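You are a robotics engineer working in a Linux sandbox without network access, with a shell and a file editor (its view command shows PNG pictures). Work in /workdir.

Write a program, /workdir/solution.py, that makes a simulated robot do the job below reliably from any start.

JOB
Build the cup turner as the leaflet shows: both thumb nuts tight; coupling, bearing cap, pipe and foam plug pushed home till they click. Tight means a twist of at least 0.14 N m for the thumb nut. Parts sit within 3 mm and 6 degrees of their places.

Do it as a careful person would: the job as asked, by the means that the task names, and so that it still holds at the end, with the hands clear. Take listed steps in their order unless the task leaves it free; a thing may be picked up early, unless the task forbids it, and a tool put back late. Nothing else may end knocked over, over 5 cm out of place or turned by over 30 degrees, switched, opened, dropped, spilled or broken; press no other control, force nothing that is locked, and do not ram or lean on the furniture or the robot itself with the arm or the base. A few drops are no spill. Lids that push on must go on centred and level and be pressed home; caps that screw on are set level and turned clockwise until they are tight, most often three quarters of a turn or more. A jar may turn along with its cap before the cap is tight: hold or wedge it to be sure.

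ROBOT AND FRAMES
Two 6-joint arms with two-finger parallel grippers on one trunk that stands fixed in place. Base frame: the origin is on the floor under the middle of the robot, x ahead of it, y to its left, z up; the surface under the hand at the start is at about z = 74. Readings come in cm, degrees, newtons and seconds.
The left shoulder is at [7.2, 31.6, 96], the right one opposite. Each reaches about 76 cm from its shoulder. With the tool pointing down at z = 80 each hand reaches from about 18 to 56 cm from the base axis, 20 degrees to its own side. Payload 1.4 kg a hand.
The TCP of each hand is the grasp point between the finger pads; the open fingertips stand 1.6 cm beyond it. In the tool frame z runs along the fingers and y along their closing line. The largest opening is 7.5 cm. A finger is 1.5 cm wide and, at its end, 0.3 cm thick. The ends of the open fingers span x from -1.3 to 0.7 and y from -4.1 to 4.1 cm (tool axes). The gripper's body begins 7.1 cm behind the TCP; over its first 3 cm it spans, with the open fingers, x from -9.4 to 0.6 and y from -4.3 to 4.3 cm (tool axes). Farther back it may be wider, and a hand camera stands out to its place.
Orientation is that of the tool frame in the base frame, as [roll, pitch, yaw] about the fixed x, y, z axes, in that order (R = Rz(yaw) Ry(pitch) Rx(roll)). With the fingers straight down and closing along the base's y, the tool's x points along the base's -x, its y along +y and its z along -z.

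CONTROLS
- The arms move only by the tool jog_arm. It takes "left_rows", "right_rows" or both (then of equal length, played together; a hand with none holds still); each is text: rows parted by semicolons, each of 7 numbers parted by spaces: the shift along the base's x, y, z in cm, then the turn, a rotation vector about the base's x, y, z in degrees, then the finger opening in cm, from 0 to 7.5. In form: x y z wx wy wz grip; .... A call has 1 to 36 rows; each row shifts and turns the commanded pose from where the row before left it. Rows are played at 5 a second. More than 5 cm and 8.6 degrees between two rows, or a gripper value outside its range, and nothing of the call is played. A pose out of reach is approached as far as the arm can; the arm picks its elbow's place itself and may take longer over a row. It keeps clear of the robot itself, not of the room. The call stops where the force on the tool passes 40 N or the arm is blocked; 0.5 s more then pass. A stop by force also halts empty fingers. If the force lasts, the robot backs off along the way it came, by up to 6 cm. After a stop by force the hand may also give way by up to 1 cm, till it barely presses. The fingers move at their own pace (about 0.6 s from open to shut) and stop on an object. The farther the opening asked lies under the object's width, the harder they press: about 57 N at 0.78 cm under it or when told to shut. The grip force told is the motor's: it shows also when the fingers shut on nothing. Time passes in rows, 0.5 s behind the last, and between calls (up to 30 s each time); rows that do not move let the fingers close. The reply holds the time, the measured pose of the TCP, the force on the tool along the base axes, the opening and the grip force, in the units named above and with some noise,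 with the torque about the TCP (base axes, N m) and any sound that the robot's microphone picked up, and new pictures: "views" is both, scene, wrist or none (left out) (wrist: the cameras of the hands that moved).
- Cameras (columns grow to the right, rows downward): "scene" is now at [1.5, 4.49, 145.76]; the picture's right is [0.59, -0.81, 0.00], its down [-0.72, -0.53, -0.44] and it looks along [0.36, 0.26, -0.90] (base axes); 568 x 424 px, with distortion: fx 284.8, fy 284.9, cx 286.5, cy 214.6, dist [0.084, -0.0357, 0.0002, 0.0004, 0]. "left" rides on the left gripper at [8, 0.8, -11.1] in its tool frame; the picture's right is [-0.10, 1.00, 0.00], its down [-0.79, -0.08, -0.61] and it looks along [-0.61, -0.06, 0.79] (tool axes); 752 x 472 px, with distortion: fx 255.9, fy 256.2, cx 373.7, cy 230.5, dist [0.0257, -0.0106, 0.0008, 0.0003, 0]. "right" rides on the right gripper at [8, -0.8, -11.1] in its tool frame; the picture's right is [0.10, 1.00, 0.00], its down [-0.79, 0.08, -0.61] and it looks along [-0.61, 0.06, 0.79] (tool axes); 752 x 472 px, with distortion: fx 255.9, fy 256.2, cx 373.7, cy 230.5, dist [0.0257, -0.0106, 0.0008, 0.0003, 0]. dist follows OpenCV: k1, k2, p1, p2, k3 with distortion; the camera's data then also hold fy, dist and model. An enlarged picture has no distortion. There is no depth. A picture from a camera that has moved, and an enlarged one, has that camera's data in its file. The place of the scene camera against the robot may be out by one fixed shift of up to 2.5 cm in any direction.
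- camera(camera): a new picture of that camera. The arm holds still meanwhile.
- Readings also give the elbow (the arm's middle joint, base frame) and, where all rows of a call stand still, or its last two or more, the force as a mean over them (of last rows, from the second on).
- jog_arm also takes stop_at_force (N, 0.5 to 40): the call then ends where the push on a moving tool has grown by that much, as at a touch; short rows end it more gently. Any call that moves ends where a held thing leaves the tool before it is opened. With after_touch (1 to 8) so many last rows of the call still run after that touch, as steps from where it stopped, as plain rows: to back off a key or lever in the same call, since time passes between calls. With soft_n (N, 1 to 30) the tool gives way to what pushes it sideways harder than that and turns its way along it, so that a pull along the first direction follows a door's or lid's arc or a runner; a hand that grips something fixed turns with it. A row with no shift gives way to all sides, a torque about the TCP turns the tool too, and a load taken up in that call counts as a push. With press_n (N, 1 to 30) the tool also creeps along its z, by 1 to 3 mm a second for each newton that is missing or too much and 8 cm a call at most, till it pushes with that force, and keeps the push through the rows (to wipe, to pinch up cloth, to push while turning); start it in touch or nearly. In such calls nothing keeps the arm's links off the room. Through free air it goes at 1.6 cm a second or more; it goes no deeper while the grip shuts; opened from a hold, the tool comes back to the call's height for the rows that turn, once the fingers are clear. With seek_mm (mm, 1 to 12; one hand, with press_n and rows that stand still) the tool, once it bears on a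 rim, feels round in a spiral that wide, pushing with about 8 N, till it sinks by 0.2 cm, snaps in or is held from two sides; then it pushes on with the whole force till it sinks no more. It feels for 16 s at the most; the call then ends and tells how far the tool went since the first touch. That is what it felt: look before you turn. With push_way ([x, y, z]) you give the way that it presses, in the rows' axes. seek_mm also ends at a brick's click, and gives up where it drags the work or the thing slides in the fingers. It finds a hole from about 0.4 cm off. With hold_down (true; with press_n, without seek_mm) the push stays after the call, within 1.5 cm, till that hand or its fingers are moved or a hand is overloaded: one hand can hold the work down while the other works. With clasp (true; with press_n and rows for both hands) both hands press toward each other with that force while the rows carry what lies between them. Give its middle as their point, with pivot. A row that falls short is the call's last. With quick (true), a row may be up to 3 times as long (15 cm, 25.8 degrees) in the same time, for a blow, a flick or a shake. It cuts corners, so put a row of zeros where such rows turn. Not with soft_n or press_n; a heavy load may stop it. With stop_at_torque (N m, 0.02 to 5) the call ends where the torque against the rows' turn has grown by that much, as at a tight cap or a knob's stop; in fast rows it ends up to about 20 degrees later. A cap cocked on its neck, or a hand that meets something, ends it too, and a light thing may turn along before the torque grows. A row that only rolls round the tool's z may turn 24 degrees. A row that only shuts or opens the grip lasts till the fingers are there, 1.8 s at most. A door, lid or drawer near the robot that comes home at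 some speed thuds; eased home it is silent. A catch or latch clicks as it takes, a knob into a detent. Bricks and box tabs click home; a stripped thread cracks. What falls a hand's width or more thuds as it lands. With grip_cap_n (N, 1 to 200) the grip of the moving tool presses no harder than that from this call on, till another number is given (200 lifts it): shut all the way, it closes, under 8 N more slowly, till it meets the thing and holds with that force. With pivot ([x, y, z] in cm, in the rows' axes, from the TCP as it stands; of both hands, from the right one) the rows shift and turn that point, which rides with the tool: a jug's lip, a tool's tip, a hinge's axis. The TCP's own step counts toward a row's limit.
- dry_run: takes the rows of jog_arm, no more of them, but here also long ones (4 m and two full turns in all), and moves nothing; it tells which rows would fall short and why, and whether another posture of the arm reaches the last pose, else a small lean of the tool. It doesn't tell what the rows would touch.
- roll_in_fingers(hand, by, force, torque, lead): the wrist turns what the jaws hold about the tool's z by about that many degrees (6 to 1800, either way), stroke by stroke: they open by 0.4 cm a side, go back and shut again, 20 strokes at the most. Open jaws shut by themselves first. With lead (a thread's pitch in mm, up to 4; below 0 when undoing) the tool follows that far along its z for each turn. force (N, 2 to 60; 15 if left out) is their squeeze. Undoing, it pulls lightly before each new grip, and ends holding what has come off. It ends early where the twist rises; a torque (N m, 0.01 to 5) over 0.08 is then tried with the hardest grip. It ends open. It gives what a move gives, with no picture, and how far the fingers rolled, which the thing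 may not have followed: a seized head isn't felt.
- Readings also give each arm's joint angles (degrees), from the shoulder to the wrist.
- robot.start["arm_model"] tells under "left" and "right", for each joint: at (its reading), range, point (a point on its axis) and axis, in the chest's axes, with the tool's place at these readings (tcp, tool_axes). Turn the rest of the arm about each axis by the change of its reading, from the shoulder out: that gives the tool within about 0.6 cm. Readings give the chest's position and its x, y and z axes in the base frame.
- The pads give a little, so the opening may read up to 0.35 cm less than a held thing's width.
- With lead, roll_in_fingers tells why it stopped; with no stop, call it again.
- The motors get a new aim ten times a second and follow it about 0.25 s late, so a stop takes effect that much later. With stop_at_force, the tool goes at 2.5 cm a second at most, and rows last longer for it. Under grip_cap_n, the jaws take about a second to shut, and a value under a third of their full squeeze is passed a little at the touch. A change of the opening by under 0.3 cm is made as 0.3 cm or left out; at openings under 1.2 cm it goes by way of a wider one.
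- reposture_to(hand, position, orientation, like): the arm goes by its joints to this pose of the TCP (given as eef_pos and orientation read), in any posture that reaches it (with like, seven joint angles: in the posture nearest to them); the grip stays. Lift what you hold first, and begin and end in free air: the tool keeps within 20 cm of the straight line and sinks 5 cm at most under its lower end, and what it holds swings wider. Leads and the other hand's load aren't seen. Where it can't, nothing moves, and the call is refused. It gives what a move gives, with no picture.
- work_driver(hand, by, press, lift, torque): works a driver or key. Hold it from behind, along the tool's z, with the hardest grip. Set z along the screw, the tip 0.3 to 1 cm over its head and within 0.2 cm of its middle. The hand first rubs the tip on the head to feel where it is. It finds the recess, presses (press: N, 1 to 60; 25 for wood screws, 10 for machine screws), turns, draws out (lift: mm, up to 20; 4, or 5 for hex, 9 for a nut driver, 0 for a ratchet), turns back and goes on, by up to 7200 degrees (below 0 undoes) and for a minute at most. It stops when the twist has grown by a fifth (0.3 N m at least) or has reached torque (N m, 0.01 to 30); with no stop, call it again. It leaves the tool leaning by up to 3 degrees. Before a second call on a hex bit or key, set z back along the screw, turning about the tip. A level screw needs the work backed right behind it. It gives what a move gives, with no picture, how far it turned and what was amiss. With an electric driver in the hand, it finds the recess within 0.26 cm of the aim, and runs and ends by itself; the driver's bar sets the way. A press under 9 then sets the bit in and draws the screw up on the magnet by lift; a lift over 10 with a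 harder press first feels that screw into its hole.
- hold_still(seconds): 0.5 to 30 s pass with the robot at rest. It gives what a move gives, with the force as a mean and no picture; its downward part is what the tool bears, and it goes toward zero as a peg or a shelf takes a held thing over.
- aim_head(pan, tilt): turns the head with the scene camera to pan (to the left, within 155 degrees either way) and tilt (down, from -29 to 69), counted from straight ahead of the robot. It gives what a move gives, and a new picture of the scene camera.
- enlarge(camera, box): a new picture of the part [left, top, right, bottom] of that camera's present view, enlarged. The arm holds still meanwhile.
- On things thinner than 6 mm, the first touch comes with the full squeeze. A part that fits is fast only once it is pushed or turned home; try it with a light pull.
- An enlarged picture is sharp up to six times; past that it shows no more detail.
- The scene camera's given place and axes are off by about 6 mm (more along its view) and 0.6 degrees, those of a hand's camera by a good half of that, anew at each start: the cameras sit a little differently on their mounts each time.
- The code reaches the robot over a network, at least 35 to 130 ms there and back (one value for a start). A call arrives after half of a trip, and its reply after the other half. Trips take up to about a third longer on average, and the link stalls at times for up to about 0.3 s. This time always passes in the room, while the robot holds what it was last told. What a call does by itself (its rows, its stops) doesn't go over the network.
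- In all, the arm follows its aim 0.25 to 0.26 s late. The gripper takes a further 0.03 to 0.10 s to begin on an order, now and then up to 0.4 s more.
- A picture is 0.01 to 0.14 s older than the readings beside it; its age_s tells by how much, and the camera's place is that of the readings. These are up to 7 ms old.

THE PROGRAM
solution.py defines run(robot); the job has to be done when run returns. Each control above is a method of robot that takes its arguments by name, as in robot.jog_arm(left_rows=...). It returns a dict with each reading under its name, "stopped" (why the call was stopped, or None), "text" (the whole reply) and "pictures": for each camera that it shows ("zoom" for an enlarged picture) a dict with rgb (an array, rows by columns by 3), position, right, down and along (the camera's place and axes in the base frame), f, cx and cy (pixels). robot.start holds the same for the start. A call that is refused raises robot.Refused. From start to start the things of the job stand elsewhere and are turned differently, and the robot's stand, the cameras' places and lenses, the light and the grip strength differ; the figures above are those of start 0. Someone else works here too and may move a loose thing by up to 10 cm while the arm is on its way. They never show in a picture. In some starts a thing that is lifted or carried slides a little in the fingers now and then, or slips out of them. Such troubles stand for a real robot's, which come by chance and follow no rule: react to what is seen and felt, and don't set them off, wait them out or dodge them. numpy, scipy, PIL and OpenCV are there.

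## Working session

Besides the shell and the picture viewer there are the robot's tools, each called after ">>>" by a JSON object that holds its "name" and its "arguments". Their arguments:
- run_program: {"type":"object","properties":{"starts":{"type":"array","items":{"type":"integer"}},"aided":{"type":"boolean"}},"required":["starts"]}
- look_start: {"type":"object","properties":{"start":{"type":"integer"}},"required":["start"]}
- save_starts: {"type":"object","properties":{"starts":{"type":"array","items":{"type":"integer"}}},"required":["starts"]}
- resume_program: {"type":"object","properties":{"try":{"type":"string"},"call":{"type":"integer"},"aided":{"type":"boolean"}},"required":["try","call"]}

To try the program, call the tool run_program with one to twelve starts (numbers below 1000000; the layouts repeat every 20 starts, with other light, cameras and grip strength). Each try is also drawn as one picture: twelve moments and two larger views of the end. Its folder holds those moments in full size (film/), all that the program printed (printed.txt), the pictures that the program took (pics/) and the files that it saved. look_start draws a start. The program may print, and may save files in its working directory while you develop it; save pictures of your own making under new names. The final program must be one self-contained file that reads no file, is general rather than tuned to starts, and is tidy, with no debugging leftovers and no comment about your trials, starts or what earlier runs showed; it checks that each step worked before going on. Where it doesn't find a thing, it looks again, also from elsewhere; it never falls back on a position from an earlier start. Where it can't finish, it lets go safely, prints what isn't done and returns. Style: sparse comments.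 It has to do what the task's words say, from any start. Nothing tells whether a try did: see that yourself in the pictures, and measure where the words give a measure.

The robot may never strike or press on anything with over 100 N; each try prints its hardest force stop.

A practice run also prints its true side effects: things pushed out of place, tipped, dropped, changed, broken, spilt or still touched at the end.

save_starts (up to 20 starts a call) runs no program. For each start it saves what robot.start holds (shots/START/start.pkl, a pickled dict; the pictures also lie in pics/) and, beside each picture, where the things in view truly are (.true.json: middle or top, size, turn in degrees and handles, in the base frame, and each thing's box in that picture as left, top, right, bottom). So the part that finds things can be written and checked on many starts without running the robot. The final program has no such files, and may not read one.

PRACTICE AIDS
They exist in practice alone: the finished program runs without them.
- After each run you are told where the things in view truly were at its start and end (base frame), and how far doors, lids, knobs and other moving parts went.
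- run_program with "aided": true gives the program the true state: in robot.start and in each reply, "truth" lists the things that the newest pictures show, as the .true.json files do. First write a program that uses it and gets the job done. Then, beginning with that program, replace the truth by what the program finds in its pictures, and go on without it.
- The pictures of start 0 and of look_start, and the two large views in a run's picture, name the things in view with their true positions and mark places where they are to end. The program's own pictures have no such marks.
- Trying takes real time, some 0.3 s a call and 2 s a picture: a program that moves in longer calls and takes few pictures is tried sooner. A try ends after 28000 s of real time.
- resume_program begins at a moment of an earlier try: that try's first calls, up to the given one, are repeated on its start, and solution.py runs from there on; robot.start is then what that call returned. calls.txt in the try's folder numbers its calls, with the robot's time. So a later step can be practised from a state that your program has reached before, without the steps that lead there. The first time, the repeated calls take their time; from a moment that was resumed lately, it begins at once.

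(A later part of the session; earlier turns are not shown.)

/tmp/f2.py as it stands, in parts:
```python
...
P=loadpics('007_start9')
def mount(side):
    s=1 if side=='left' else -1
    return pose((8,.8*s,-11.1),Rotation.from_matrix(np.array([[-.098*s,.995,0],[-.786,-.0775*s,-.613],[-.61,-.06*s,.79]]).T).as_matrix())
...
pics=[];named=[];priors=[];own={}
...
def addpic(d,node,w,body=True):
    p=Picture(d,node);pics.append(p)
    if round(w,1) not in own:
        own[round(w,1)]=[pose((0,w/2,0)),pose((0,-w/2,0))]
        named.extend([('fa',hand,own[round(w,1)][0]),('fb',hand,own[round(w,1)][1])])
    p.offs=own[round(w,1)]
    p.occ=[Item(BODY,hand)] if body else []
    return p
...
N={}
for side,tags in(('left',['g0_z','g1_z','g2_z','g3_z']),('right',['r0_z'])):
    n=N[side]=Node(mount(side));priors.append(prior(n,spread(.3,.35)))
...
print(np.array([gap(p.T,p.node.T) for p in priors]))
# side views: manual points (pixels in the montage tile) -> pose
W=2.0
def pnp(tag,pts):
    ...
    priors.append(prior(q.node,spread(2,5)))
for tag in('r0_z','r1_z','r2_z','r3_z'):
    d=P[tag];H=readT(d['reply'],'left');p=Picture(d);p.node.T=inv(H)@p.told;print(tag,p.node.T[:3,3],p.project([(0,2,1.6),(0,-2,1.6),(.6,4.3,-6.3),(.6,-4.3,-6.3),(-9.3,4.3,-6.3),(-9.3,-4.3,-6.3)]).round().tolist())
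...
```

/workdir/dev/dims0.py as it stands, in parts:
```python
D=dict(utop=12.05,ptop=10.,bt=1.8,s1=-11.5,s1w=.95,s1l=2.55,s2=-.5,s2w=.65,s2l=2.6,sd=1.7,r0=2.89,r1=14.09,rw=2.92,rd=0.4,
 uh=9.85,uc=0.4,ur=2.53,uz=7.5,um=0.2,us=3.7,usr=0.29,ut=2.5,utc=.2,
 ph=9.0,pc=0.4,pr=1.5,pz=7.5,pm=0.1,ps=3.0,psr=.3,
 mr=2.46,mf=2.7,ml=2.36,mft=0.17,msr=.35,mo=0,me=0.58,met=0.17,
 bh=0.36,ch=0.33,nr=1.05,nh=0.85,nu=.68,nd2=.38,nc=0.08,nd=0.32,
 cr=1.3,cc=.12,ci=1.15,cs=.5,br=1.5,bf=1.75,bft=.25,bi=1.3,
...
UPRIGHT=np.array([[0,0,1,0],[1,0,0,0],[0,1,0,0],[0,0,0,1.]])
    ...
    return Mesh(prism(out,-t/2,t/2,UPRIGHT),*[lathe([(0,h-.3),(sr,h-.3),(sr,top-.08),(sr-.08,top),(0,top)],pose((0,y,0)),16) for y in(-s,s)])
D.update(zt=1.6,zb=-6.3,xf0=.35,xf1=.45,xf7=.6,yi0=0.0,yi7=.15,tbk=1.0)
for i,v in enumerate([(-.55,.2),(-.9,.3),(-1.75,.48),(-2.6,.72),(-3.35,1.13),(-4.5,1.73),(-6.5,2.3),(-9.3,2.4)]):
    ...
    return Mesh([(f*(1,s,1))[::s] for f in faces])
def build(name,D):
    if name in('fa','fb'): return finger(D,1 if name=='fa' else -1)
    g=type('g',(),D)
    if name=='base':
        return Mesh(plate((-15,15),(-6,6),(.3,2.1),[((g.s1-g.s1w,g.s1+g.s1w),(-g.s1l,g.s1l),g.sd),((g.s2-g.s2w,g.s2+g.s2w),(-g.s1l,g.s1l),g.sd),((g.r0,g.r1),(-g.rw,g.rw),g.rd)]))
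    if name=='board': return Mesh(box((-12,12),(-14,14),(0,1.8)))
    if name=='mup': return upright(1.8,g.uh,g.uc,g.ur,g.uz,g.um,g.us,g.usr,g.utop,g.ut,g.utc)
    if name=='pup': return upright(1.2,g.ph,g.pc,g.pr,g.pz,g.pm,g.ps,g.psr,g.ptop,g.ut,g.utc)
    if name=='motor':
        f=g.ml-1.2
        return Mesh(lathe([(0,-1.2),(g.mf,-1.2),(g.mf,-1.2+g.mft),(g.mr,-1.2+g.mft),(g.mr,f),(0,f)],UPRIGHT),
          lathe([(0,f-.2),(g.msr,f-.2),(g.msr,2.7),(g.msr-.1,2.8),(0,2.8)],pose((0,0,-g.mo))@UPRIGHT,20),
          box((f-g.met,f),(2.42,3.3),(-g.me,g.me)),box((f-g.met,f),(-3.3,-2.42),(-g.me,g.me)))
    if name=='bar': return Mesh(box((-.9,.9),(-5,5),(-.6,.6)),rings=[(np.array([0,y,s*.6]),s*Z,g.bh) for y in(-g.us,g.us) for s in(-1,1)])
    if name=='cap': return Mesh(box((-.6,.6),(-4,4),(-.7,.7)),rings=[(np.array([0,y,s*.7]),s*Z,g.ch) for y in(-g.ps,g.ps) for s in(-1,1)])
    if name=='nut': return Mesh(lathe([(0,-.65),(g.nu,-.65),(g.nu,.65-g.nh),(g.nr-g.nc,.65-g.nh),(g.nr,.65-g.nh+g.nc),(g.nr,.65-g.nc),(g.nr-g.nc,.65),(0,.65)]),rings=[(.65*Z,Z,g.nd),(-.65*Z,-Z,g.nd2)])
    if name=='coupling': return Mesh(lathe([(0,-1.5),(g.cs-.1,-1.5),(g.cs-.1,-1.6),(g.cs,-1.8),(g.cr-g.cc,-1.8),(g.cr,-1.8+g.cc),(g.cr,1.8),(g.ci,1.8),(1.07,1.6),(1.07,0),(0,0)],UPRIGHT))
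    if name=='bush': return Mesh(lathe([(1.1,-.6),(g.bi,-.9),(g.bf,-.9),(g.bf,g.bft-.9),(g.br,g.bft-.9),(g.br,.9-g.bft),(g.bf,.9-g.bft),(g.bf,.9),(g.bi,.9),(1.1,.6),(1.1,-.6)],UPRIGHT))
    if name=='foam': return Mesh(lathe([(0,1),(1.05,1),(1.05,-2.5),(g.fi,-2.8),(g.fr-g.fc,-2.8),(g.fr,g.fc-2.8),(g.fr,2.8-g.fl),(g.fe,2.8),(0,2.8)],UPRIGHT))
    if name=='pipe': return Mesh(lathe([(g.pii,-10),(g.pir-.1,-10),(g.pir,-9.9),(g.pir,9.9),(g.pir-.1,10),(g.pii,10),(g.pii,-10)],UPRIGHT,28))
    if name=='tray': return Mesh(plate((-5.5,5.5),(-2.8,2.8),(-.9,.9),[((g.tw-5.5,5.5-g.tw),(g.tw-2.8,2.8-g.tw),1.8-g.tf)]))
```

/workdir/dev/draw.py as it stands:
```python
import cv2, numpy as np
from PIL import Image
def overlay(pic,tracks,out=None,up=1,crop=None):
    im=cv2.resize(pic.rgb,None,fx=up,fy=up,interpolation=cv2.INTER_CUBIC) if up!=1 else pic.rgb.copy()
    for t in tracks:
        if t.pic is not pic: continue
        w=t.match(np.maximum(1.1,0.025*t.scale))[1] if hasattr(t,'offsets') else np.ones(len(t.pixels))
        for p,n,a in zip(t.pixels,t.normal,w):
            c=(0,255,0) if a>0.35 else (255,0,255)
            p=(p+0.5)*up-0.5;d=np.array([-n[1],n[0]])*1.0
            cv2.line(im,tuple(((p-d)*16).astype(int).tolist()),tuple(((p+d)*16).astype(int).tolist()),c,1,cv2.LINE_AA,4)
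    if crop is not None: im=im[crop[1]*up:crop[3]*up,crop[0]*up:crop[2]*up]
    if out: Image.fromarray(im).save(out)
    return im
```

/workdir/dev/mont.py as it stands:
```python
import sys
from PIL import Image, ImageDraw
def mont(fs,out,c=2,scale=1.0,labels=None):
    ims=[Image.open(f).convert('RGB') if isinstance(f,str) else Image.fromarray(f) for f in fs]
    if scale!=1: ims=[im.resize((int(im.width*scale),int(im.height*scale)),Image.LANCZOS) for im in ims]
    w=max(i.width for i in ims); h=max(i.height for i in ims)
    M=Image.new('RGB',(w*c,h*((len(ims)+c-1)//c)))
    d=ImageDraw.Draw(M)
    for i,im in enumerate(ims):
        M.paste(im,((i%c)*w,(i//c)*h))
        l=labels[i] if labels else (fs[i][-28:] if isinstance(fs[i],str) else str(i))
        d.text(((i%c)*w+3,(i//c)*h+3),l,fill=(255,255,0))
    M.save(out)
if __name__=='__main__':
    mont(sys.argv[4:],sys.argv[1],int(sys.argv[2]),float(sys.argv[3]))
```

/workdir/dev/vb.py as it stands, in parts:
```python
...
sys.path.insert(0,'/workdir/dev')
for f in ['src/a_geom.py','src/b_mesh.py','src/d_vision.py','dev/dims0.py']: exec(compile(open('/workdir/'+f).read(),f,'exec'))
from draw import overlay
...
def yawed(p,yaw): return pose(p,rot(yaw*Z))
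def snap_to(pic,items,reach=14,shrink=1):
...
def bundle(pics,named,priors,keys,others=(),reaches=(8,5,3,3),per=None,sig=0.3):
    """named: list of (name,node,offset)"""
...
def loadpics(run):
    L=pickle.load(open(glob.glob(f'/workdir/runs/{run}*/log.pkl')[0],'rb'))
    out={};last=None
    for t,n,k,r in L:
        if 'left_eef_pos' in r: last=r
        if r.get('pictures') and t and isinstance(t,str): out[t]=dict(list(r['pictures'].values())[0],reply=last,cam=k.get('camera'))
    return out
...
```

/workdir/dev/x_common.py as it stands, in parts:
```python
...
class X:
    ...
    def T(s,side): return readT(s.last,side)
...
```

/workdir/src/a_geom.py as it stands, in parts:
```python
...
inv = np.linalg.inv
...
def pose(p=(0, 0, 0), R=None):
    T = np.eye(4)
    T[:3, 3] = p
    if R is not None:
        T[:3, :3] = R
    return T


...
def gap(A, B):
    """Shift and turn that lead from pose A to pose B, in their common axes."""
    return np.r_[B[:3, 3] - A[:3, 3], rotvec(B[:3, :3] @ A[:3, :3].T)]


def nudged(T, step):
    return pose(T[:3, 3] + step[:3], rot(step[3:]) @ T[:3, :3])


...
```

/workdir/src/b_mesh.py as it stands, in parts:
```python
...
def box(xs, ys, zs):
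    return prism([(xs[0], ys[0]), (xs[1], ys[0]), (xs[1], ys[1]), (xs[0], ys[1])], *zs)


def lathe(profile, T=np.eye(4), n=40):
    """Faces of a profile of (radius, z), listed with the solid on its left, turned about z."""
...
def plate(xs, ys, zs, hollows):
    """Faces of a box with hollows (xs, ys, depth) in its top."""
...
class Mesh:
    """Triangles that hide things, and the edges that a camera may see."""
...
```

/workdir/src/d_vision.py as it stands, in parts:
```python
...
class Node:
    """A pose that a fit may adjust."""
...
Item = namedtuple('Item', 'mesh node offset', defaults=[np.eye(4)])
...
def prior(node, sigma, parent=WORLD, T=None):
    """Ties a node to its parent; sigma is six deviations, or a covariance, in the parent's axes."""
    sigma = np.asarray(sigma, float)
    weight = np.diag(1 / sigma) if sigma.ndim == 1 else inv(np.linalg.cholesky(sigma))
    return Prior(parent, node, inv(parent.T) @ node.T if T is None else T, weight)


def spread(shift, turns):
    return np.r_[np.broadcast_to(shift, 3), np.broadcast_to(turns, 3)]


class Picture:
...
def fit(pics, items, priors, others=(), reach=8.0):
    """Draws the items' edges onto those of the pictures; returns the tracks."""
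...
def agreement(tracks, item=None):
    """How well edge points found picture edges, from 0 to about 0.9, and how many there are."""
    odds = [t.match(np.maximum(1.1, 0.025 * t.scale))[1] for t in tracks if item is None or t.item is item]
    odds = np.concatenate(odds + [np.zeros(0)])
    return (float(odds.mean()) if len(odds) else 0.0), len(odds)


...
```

View /tmp/m3.png

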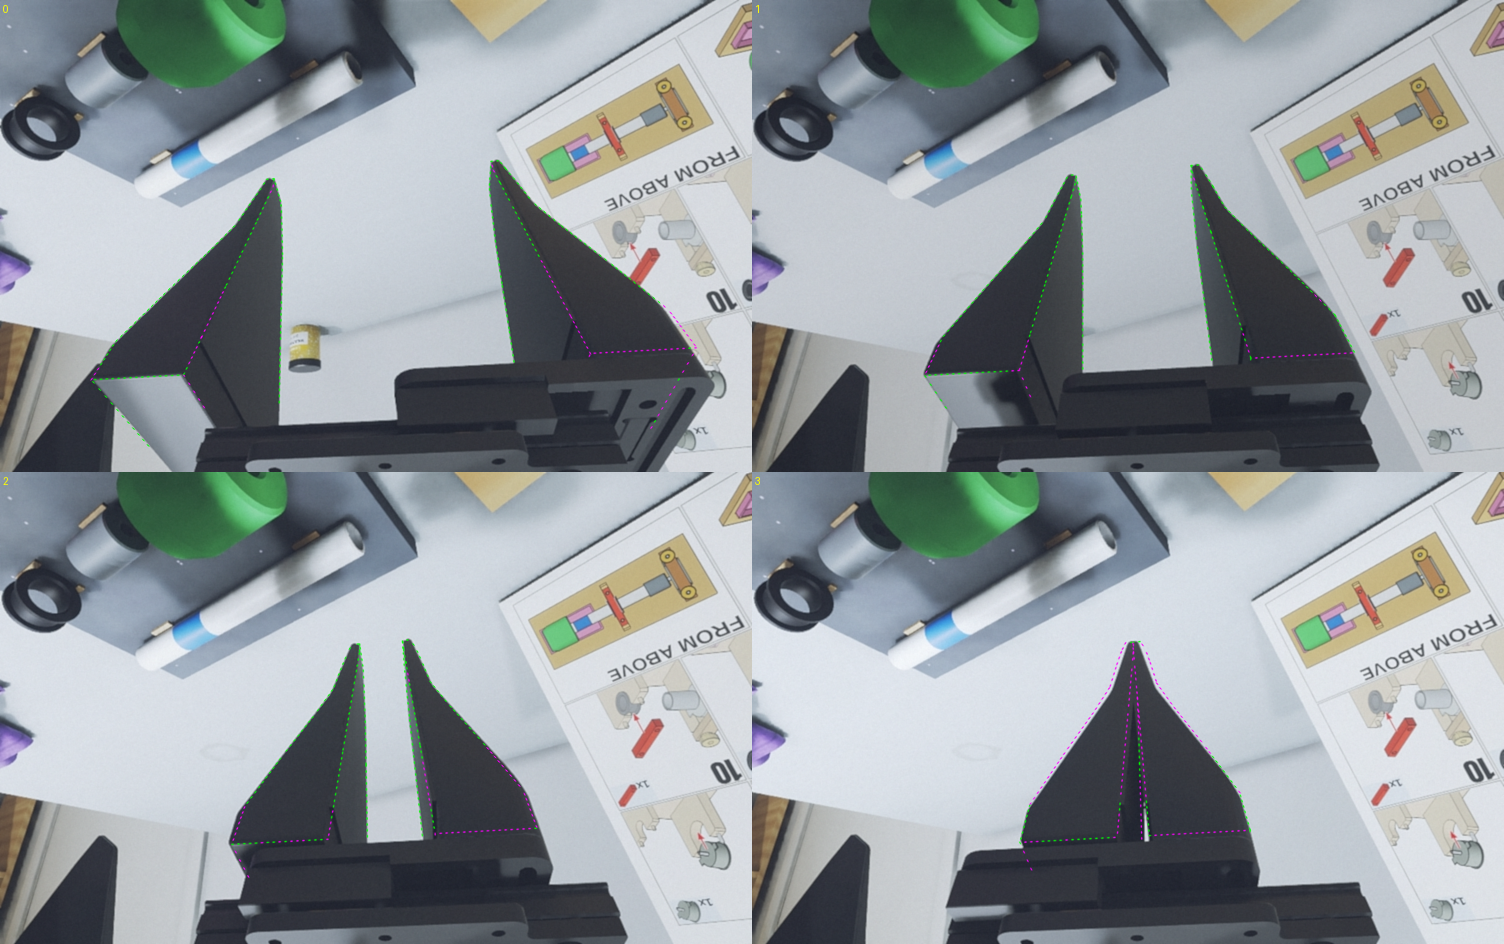

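```bash
cd /workdir && python - <<'E'
s=open('/tmp/f2.py').read()
s=s.replace("'g2_z','g3_z'","'g2_z'")
a=s.index("# side views");b=s.index("def pnp")
s=s[:a]+'''
D['xf0']=D['xf1']-.1
for s in range(20):
    d=pickle.load(open(f'/workdir/shots/{s}/start.pkl','rb'))
    for side in('left','right'):
        n=Node(mount(side));priors.append(prior(n,spread(.3,.35)))
        addpic(d['pictures'][side],n,7.5)
k=4
tr=bundle(pics[k:],named,priors[2:],[],per=per,reaches=(20,14,8,4,3))
E=np.array([gap(p.T,p.node.T) for p in priors]);print(E.mean(0),E.std(0),np.median(E,0));print(E[2::2].mean(0),E[3::2].mean(0))
print(np.array([agreement([t for t in tr if t.pic is p])[0] for p in pics[k:]]))
print(P['g3_z']['reply']['left_gripper_width'])
'''+s[b:s.index("for tag in('r0_z'")]+'''
pnp('r0_z',[((.45,-2.3,1.6),(418,64)),((-.5,-2.3,1.6),(393,67)),((.9,-4.3,-6.2),(496,239)),((-9.4,-4.3,-6.2),(213,333))])
pnp('r2_z',[((.45,-2.3,1.6),(1164-752-0,537-472)),((.45,2.0,1.6),(464,574-472)),((.9,-4.3,-6.2),(393,722-472)),((.9,4.3,-6.2),(481,745-472))]) if 0 else 0
pnp('r2_z',[((.45,-2.1,1.6),(413,65)),((.45,2.1,1.6),(464,102)),((.9,-4.3,-6.2),(393,250)),((.9,4.3,-6.2),(481,273))])
pnp('r3_z',[((.45,-2.1,1.6),(349,71)),((.45,2.1,1.6),(449,80)),((.9,-4.3,-6.2),(276,250)),((.9,4.3,-6.2),(499,270))])
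pnp('r1_z',[((-.5,-2.1,1.6),(446,95)),((-.5,2.1,1.6),(353,101)),((.9,-4.3,-6.2),(505,282))])
tr=bundle(pics[-4:],named,priors[-4:],[],per=per,reaches=(8,5,3))
mont([overlay(p,tr,up=2,crop=(170,40,546,376)) for p in pics[-4:]],'/tmp/m3.png',2)
pickle.dump(D,open('/tmp/D.pkl','wb'))
'''
open('/tmp/f3.py','w').write(s)
E
rm /tmp/m3.png; time python /tmp/f3.py
```

```text
xb0=-0.298(0.057) tf0=0.242(0.020) xb1=-0.710(0.046) tf1=0.366(0.015) xb2=-1.772(0.039) tf2=0.526(0.012) xb3=-2.813(0.034) tf3=0.721(0.011) xb4=-3.861(0.038) tf4=1.186(0.012) xb5=-5.266(0.053) tf5=1.852(0.014) xb6=-6.498(0.070) tf6=2.493(0.015) zb=-5.978(0.024) xf1=0.617(0.032) xf7=0.697(0.033) yi7=0.391(0.007) yi0=-0.033(0.006) tf7=2.469(0.014) xb7=-9.299(0.070) xf0=0.716(0.034)
[[ 0.5  -0.15 -0.19  0.18  0.06 -0.22]
 [-0.21 -0.25  0.84 -0.04 -0.04  0.01]]

[0.03 0.   0.32 0.   0.06 0.06] [0.32 0.21 0.37 0.2  0.17 0.2 ] [-0.01 -0.03  0.28 -0.02  0.05  0.06]
[ 0.06  0.04  0.32  0.08  0.07 -0.05] [-0.01 -0.02  0.33 -0.08  0.05  0.18]
[0.57 0.58 0.6  0.66 0.53 0.7  0.62 0.58 0.68 0.7  0.55 0.57 0.63 0.63 0.55 0.62 0.55 0.53 0.67 0.65 0.53 0.48 0.6  0.62 0.65 0.67 0.5  0.64 0.51 0.52 0.59 0.64 0.62
 0.61 0.55 0.66 0.66 0.6  0.65 0.59]
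0.0
r0_z [ 0.84  0.05  0.54 -2.98 -0.4   3.04] [-3.92 -1.09 -0.45  0.63  3.27  3.12  0.57 -2.46]
r2_z [-2.95 -0.98 -0.12 -1.97 -0.52 -5.08] [ 4.36  2.42 -4.48 -1.99 -3.15 -0.73  3.39  0.24]
r3_z [-1.37 -0.12 -0.36  1.11 -1.15  0.26] [ 1.62 -0.09 -0.54 -0.09 -0.48  1.08 -0.52 -0.88]
r1_z [ 0.41  0.61 -0.21  0.34  1.48 -0.04] [-0.64 -0.58  0.82  0.34 -0.18  0.27]

real	0m9.672s
user	0m11.040s
sys	0m0.451s
```

View /tmp/m3.png

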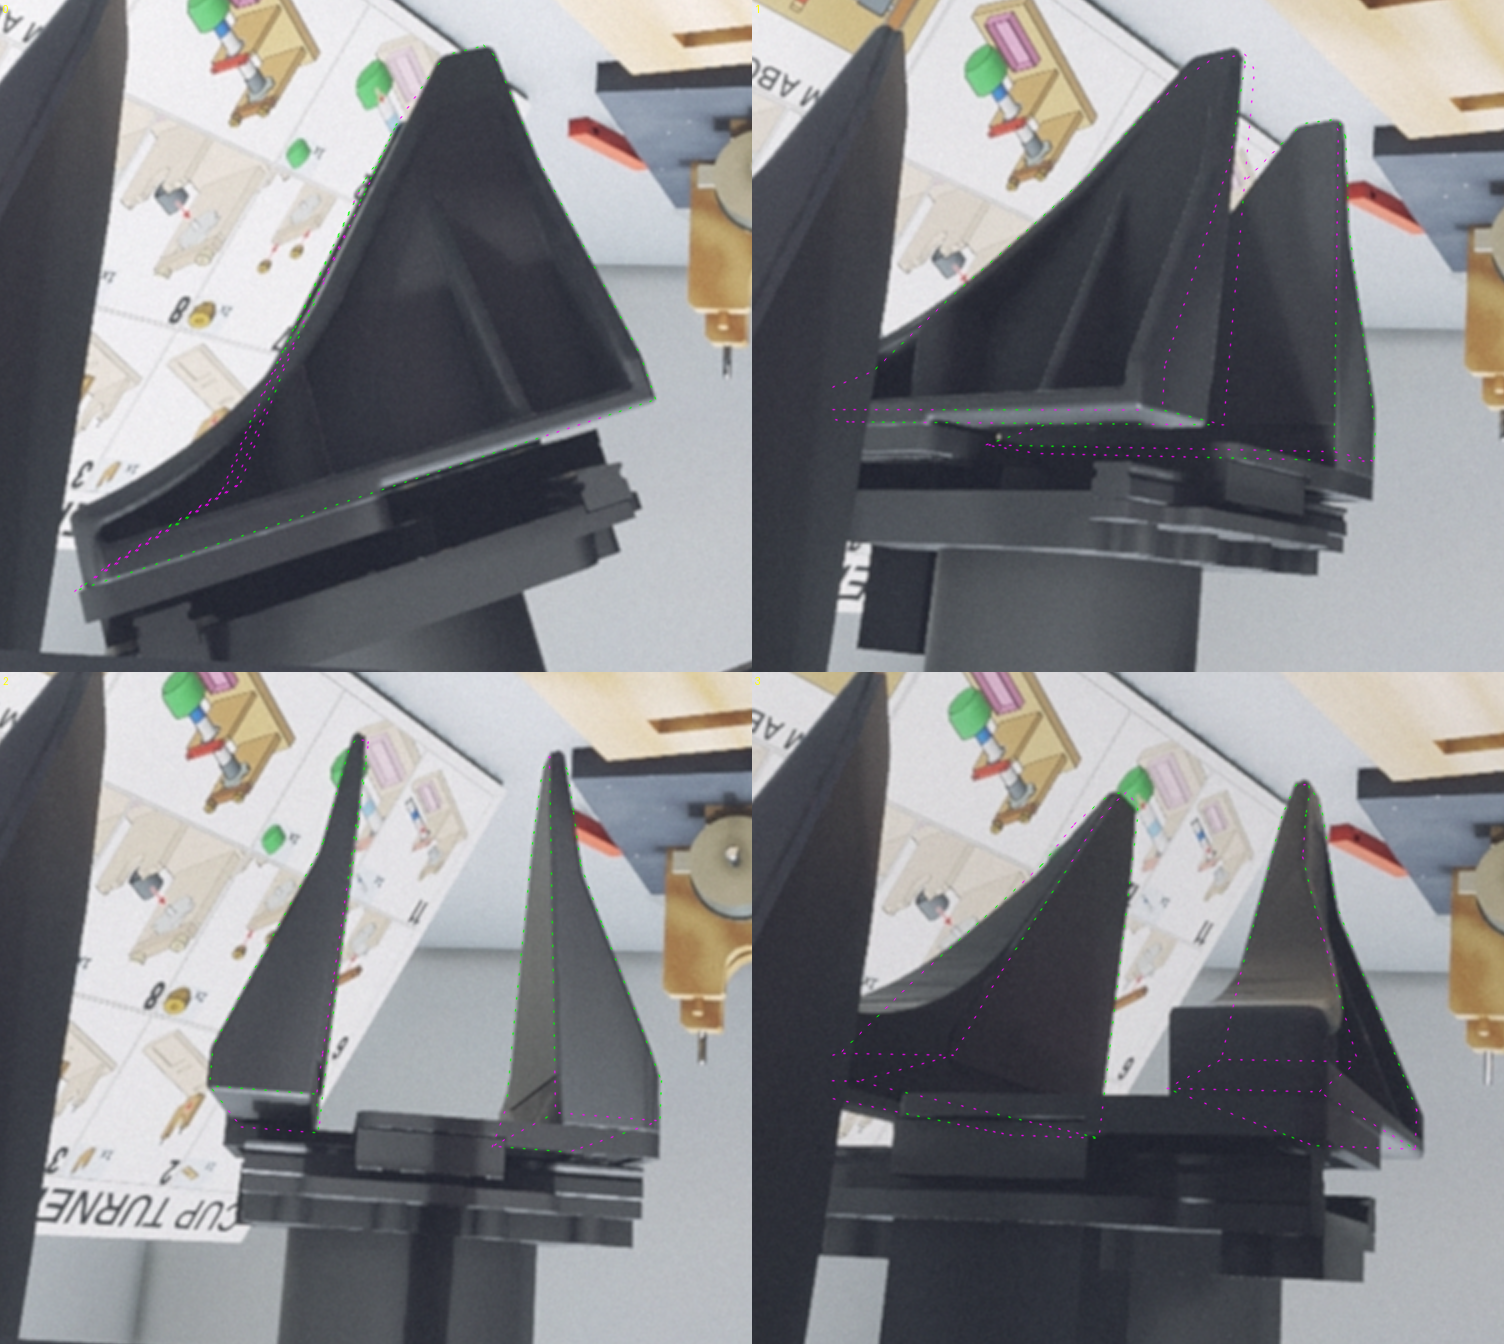

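```bash
cd /workdir/runs/004_start1 && python ../../dev/mont.py /tmp/m4.png 3 0.7 j.png j_bush.png j_cpl.png j_foam.png j_pipe.png j_tray.png k_bush.png k_cpl.png k_foam.png k_pe.png l_bush.png l_cpl.png l_foam.png l_pe.png m_bush.png m_cpl.png n_cpl.png o_tray.png; cat ../../dev/e2.py; grep -a -A22 "^stopped\|start" printed.txt | head -5; python - <<'E'
import json,glob
for t in json.load(open(glob.glob('/workdir/shots/1/pics/*scene*.true.json')[0])): print(t['name'],t['centre'],t.get('size'),t.get('yaw'),t.get('tilt'))
E
```

```text
def run(robot):
    x=X(robot)
    def view(side,T,items,tag):
        print(tag,margin(side,T))
        if margin(side,T)<0: return
        x.go(side,T);x.snap(side,tag)
        for n,(P,z) in items.items(): x.zoom(side,P,z,tag+'_'+n)
    M={'mot':([34.8,35,79],4),'up':([35.8,46,82],2)}
    view('left',tool([30,35,93],0,0),{**M,'nut':([34.9,27.5,74.6],6),'nut2':([19.4,37.3,76.4],6)},'a')
    view('left',tool([22,49,88],20,0),{'cap':([20.8,45.5,76.4],3),'bar':([24.3,54.6,76.4],3),'up':([35.8,46,82],2)},'b')
    view('left',tool([30,30,93],60,0),M,'c')
    view('left',tool([34,26,84],90,15),M,'d')
    view('left',tool([34,26,93],90,15),{},'e')
    view('left',tool([37,46,93],40,0),{'up':([35.8,46,84],2)},'f')
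    view('left',tool([38,36,90],0,0),{'mot':([34.8,35,79],4)},'g')
    view('left',tool([28,35,82],0,25),{'mot':([34.8,35,79],3)},'h')
    view('left',tool([28,35,93],0,25),{},'i')
    P={'cpl':([34.3,-23.5,77.1],5),'bush':([35,-30.5,77.6],5),'foam':([33.6,-15.3,78.6],3)}
    view('right',tool([34,-24,86],0,0),{**P,'tray':([24.1,-20.1,76.7],2),'pipe':([42.2,-21.2,76.8],1.6)},'j')
    view('right',tool([32,-34,84],65,10),{**P,'pe':([42.2,-31.2,76.8],5)},'k')
    view('right',tool([33,-12,86],-60,0),{**P,'pe':([42.2,-11.2,76.8],5)},'l')
    view('right',tool([30,-22,84],-65,0),{'cpl':P['cpl'],'bush':P['bush']},'m')
    view('right',tool([31,-26,84],60,0),{'cpl':P['cpl'],'foam':P['foam']},'n')
    view('right',tool([24,-20,84],0,0),{'tray':([24.1,-20.1,76.7],2)},'o')
    x.save()Traceback (most recent call last):
  File "<stdin>", line 2, in <module>
TypeError: string indices must be integers, not 'str'
```

View /tmp/m4.png

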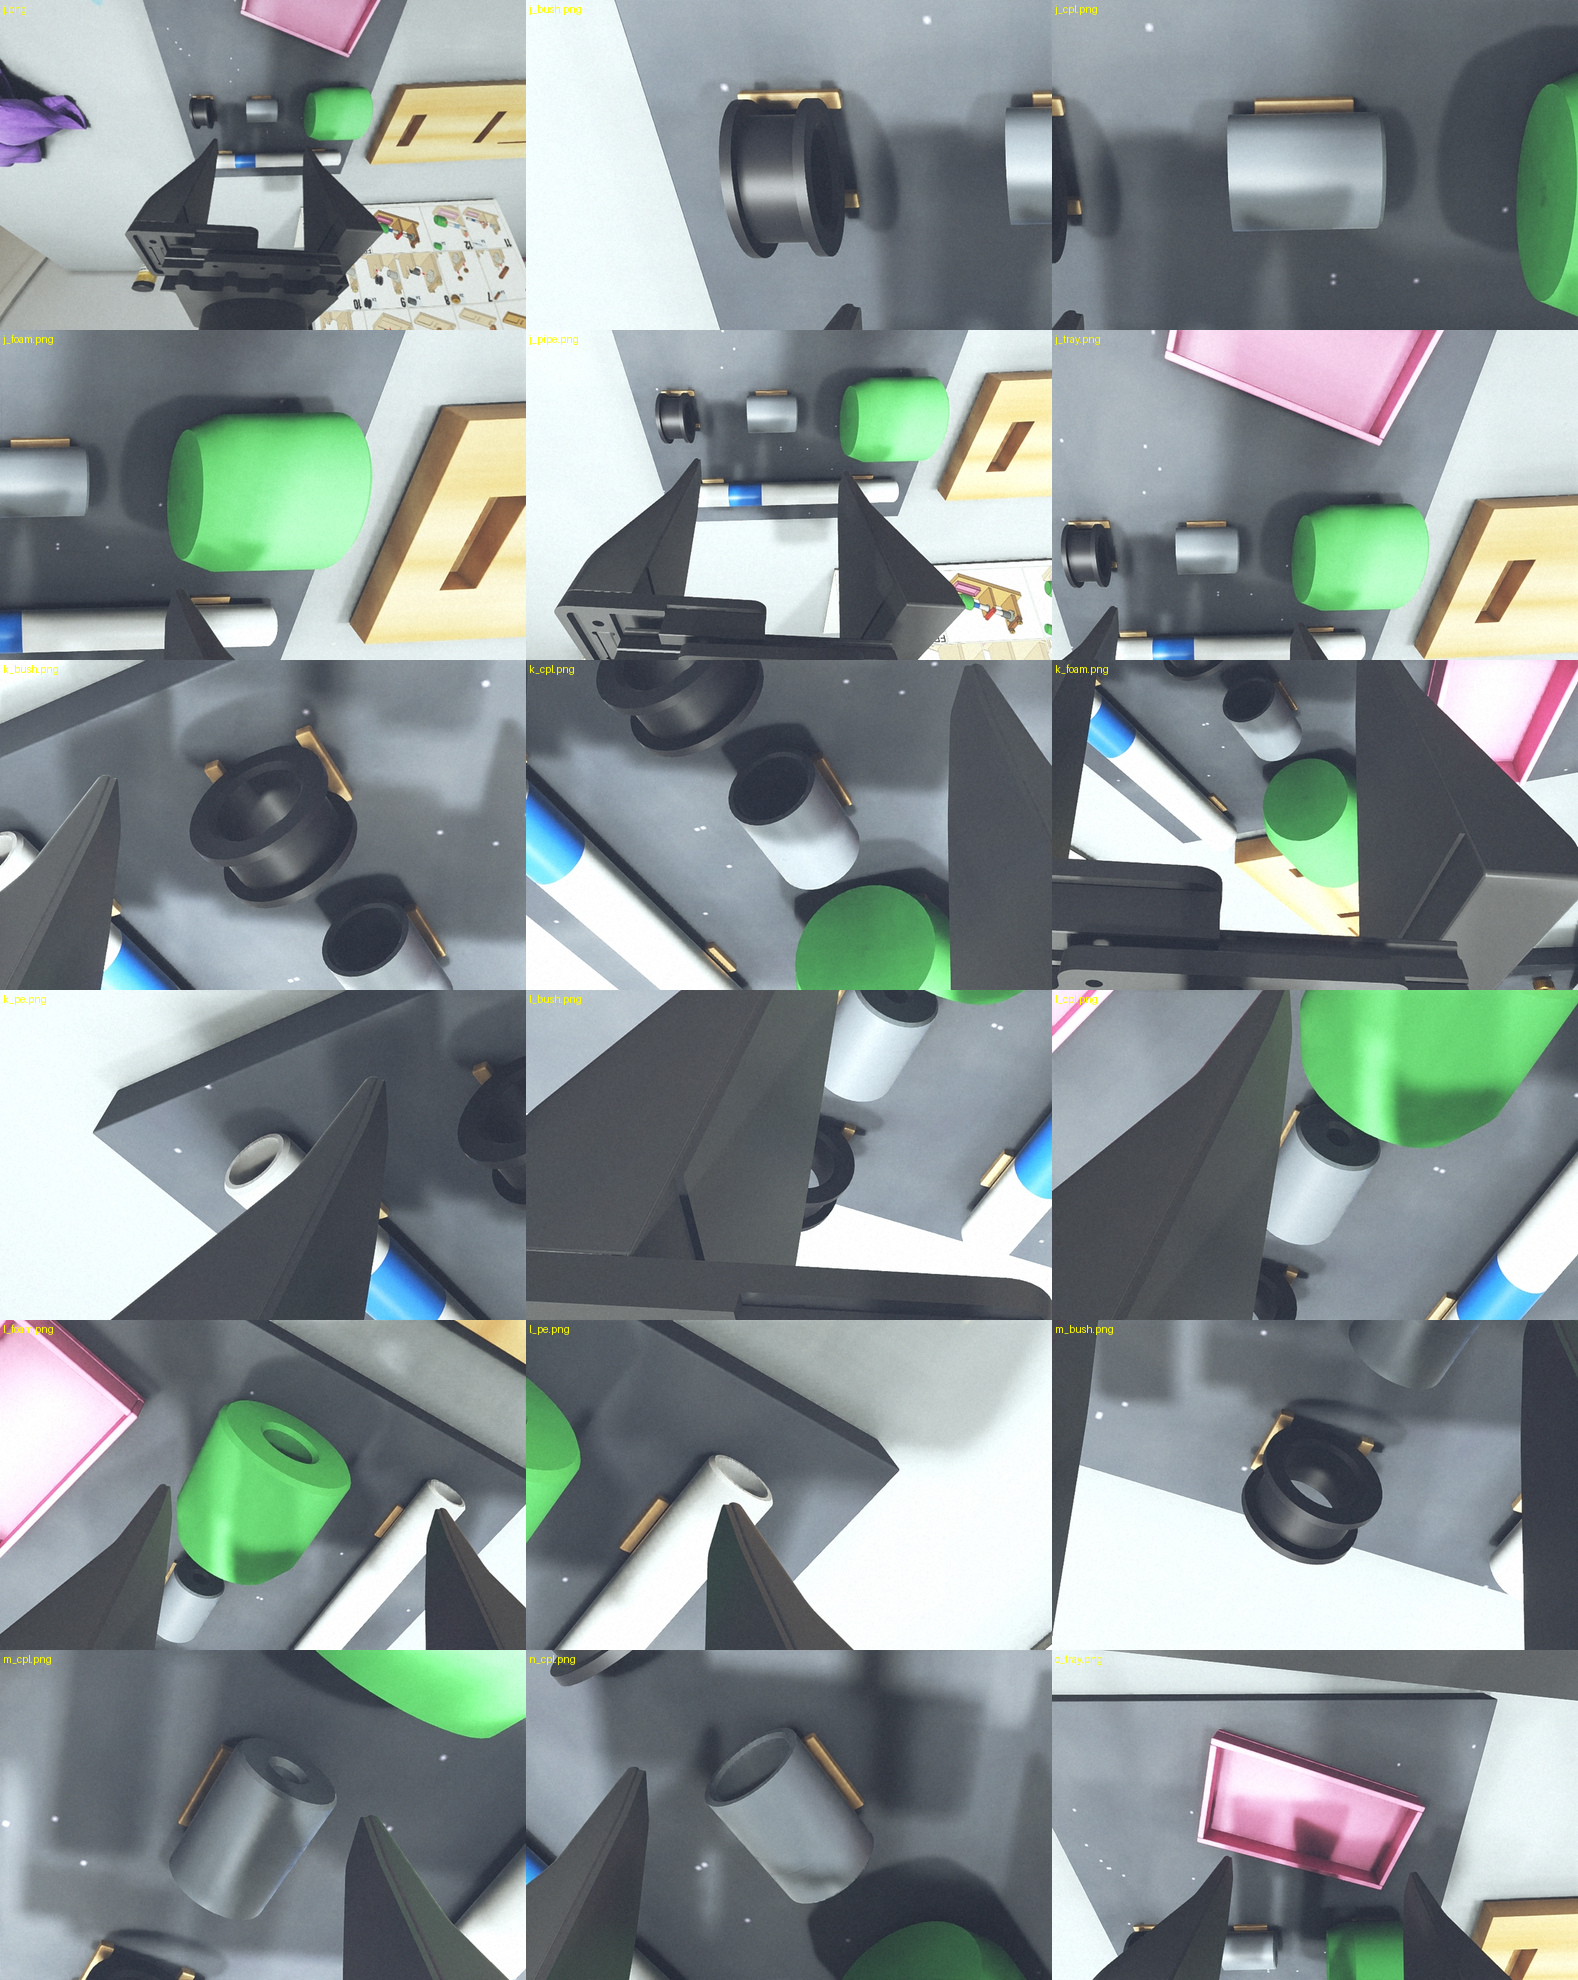

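```bash
cd /workdir && python - <<'E'
s=open('dev/dims0.py').read()
a=s.index('D.update(zt');b=s.index("def build(")
s=s[:a]+'''FINGER=[(1.28,-.45,-.03,.24),(.98,-.75,-.02,.37),(.08,-1.77,.03,.53),(-1.12,-2.81,.1,.72),(-2.32,-3.86,.16,1.19),(-3.92,-5.5,.24,1.85),(-5,-9.2,.3,2.28),(-5.52,-9.2,.33,2.49),(-6.3,-9.2,.37,2.47)]
def finger(D,s):
    rings=[np.array([(xb,yi,z),(xf,yi,z),(xf,yo,z),(xb,yo,z)]) for z,xb,yi,yo in FINGER for xf in [.52 if z>1 else .63-.01*z]][::-1]
    faces=[rings[0][::-1],rings[-1]]+[np.array([p[i-1],p[i],q[i],q[i-1]]) for p,q in zip(rings,rings[1:]) for i in range(4)]
    return Mesh([(f*(1,s,1))[::s] for f in faces])
'''+s[b:]
a=s.index("    if name=='coupling'")
s=s[:a]+'''    if name=='coupling': return Mesh(lathe([(0,-.6),(g.cs2,-.6),(g.cs2,-1.8+g.csd),(g.cs,-1.8),(g.cr-g.cc,-1.8),(g.cr,-1.8+g.cc),(g.cr,1.8),(g.ci,1.8),(g.ci2,1.8-g.cid),(g.ci2,0),(0,0)],UPRIGHT))
    if name=='bush': return Mesh(lathe([(g.bi2,-g.bl+g.bid),(g.bi,-g.bl),(g.bf,-g.bl),(g.bf,g.bft-g.bl),(g.br,g.bft-g.bl),(g.br,g.bl-g.bft),(g.bf,g.bl-g.bft),(g.bf,g.bl),(g.bi,g.bl),(g.bi2,g.bl-g.bid),(g.bi2,-g.bl+g.bid)],UPRIGHT))
    if name=='foam': return Mesh(lathe([(0,1),(g.fi2,1),(g.fi2,-2.8+g.fid),(g.fi,-2.8),(g.fr-g.fc,-2.8),(g.fr,g.fc2-2.8),(g.fr,2.8-g.fl),(g.fe,2.8),(0,2.8)],UPRIGHT))
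    if name=='pipe': return Mesh(lathe([(g.pii,-10),(g.pir-g.pic,-10),(g.pir,-10+g.pic2),(g.pir,10-g.pic2),(g.pir-g.pic,10),(g.pii,10),(g.pii,-10)],UPRIGHT,28),lathe([(g.pir-.05,g.b0),(g.pir+.003,g.b0),(g.pir+.003,g.b1),(g.pir-.05,g.b1)],UPRIGHT,28))
    if name=='tray': return Mesh(plate((-g.tx,g.tx),(-g.ty,g.ty),(-.9,.9),[((g.tw-g.tx,g.tx-g.tw),(g.tw-g.ty,g.ty-g.tw),1.8-g.tf)]))
D.update(cs2=.36,csd=.15,cs=.5,ci2=1.07,cid=.12,ci=1.2,bl=.9,bi2=1.1,bid=.2,bi=1.3,fi2=1.04,fid=.25,fi=1.3,fc=.2,fc2=.3,pic=.12,pic2=.12,pii=.8,b0=3.8,b1=6.5,tx=5.5,ty=2.8,tw=.25,tf=.25,fl=1.2,fe=2.3)
'''
open('dev/dims0.py','w').write(s)
E
cat >> dev/vb.py <<'E'
def truth(s):
    out={}
    for f in glob.glob(f'/workdir/shots/{s}/pics/*.true.json'):
        j=json.load(open(f));j=j if isinstance(j,list) else j['things']
        for t in j:
            if 'centre' in t and not any(o['centre']==t['centre'] for o in out.get(t['name'],[])): out.setdefault(t['name'],[]).append(t)
    return out
def mount(side):
    s=1 if side=='left' else -1
    return pose((8,.8*s,-11.1),Rotation.from_matrix(np.array([[-.098*s,.995,0],[-.786,-.0775*s,-.613],[-.61,-.06*s,.79]]).T).as_matrix())
E
cat > /tmp/f4.py <<'E'
exec(open('/workdir/dev/vb.py').read())
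P=loadpics('004_start1');tr=truth(1)
for k,v in tr.items(): print(k,[(t['centre'],t.get('yaw')) for t in v])
c=lambda n:np.array(tr[n][0]['centre'])
by=tr['pipe parts board'][0]['yaw']
nodes={'board':Node(yawed((*c('pipe parts board')[:2],74),by)),'coupling':Node(yawed(c('shaft coupling'),by)),'bush':Node(yawed(c('bearing bush'),by)),
 'foam':Node(yawed(c('green foam plug'),by)),'pipe':Node(yawed(c('banded pipe'),by)),'tray':Node(yawed(c('drip tray'),tr['drip tray'][0]['yaw'])),'base':Node(yawed((*c('turner base')[:2],74),tr['turner base'][0]['yaw']))}
named=[(n,v,np.eye(4)) for n,v in nodes.items()]
items=[Item(build(n,D),v) for n,v,_ in named]
fa,fb=build('fa',D),build('fb',D);BODY=Mesh(box((-9,.3),(-4.5,4.5),(-12,-6.6)),box((-1.5,.9),(-6,6),(-12,-6.3)))
pics=[];cams={};err=np.zeros(6)
for v in 'jklmno':
    p=Picture(P[v]);cams[v]=p.node
    p.node.T=nudged(p.node.T,err)
    print(v,snap_to(p,items,22)[:3])
    pr=[prior(p.node,spread(1.5,3))]
    occ=lambda p:[Item(m,p.node,inv(mount('right'))@pose((0,y,0))) for m,y in((fa,3.7),(fb,-3.7),(BODY,0))]
    t=fit([p],items,pr,occ(p),reach=12);print(agreement(t),gap(p.told,p.node.T));err=gap(p.told,p.node.T)
    for k in P:
        if k==v or k.startswith(v+'_'):
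            q=Picture(P[k],Node(p.node.T@inv(p.told)@pose(p.told[:3,3],Picture(P[k]).told[:3,:3])));q.tag=k;q.occ=[Item(i.mesh,p.node,i.offset) for i in occ(p)];q.par=p.node;pics.append(q)
priors=[prior(n,spread(1,2)) for n in cams.values()]+[prior(q.node,spread(.002,.03),q.par) for q in pics]
priors+=[prior(n,[.1,.1,.03,.3,.3,.5] if k in('board','base') else [.15,.15,.05,.5,.5,3]) for k,n in nodes.items()]
bundle(pics,named,priors,[],reaches=(12,8,5))
keys='cs2 csd cs cr cc ci ci2 cid bi2 bid bi bf bft br bl fi2 fid fi fr fc fc2 fl fe pii pir pic pic2 b0 b1 tx ty tw tf'.split()
t=bundle(pics,named,priors,keys,reaches=(10,8,5,3,3,3),sig=.08)
for n,v in nodes.items(): print(n,gap(np.eye(4),inv(nodes['board'].T)@v.T))
sel=[q for q in pics if q.tag in('j_bush','k_bush','m_bush','m_cpl','n_cpl','l_foam','j_pipe','l_pe','o_tray')]
mont([overlay(q,t) for q in sel],'/tmp/m5.png',3,.85)
E
time python /tmp/f4.py
```

```text
turner base [([35.1, 9.2, 75.0], 97.0)]
motor upright [([36.1, 50.1, 81.0], -95.0)]
pipe upright [([35.5, 43.1, 80.0], -95.0)]
drip tray [([24.1, -20.1, 76.7], 77.0)]
geared motor [([34.8, 35.0, 79.0], 88.0)]
clamp bar [([24.3, 54.6, 76.4], -114.0)]
bearing bush [([35.0, -30.5, 77.6], -128.0)]
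thumb nut [([19.4, 37.3, 76.4], -43.0), ([34.9, 27.5, 74.6], 82.0)]
shaft coupling [([34.3, -23.5, 77.1], 96.0)]
bearing cap [([20.8, 45.5, 76.4], 82.0)]
banded pipe [([42.2, -21.2, 76.8], -128.0)]
green foam plug [([33.6, -15.3, 78.6], -85.0)]
motor parts board [([29.4, 42.6, 75.4], -95.0)]
pipe parts board [([32.7, -22.1, 75.0], -85.0)]
purple t-shirt [([35.1, -59.0, 76.8], None)]
j (np.float32(0.18767239), 2, array([-6, -1]))
(0.6287028723097416, 695) [-0.92 -0.03  0.16  1.4  -1.56 -0.9 ]
k (np.float32(0.27710798), 0, array([3, 5]))
(0.5812934204596029, 476) [-0.77 -0.34  0.25  0.63 -1.78 -0.77]
l (np.float32(0.22484717), 0, array([-7,  8]))
(0.6727578574573156, 867) [-0.65  0.51  0.59  1.38 -1.47 -1.  ]
m (np.float32(0.39072067), 0, array([-1, -1]))
(0.6351305644236447, 680) [-0.58  0.56  0.58  1.13 -1.6  -0.8 ]
n (np.float32(0.17522825), 2, array([ 4, 12]))
(0.5779506461497832, 562) [-0.97 -0.54  0.    1.65 -1.83 -1.25]
o (np.float32(0.346011), 0, array([-8,  1]))
(0.6526337350305045, 692) [-0.85  0.14  0.31  1.49 -1.01 -1.12]

cs2=0.369(0.009) csd=0.149(0.010) cs=0.524(0.007) cr=1.357(0.001) cc=0.097(0.002) ci=1.352(0.003) ci2=1.298(0.014) cid=0.125(0.050) bi2=1.140(0.004) bid=0.151(0.004) bi=1.290(0.004) bf=1.803(0.002) bft=0.255(0.002) br=1.456(0.003) bl=0.913(0.002) fi2=1.093(0.018) fid=0.197(0.015) fi=1.294(0.011) fr=2.905(0.002) fc=0.196(0.005) fc2=0.190(0.005) fl=1.205(0.015) fe=2.408(0.003) pii=0.955(0.006) pir=1.084(0.001) pic=0.128(0.006) pic2=0.100(0.006) b0=3.663(0.023) b1=6.066(0.015) tx=5.496(0.003) ty=2.797(0.003) tw=0.282(0.002) tf=0.459(0.008)
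board [ 0.  0.  0.  0.  0. -0.]
coupling [ 1.49  1.5   3.15 -0.1  -0.03 -0.02]
bush [ 8.51  1.5   3.6   0.11 -0.09 -0.05]
foam [-6.71  1.5   4.68 -0.16  0.01  0.02]
pipe [-0.01  9.53  2.86  0.11  0.04  0.04]
tray [ -2.8   -8.41   2.7   -0.16  -0.31 161.49]
base [ -30.99    5.31    0.     -0.04   -0.05 -178.41]
real	1m0.736s
user	1m10.871s
sys	0m0.548s
```

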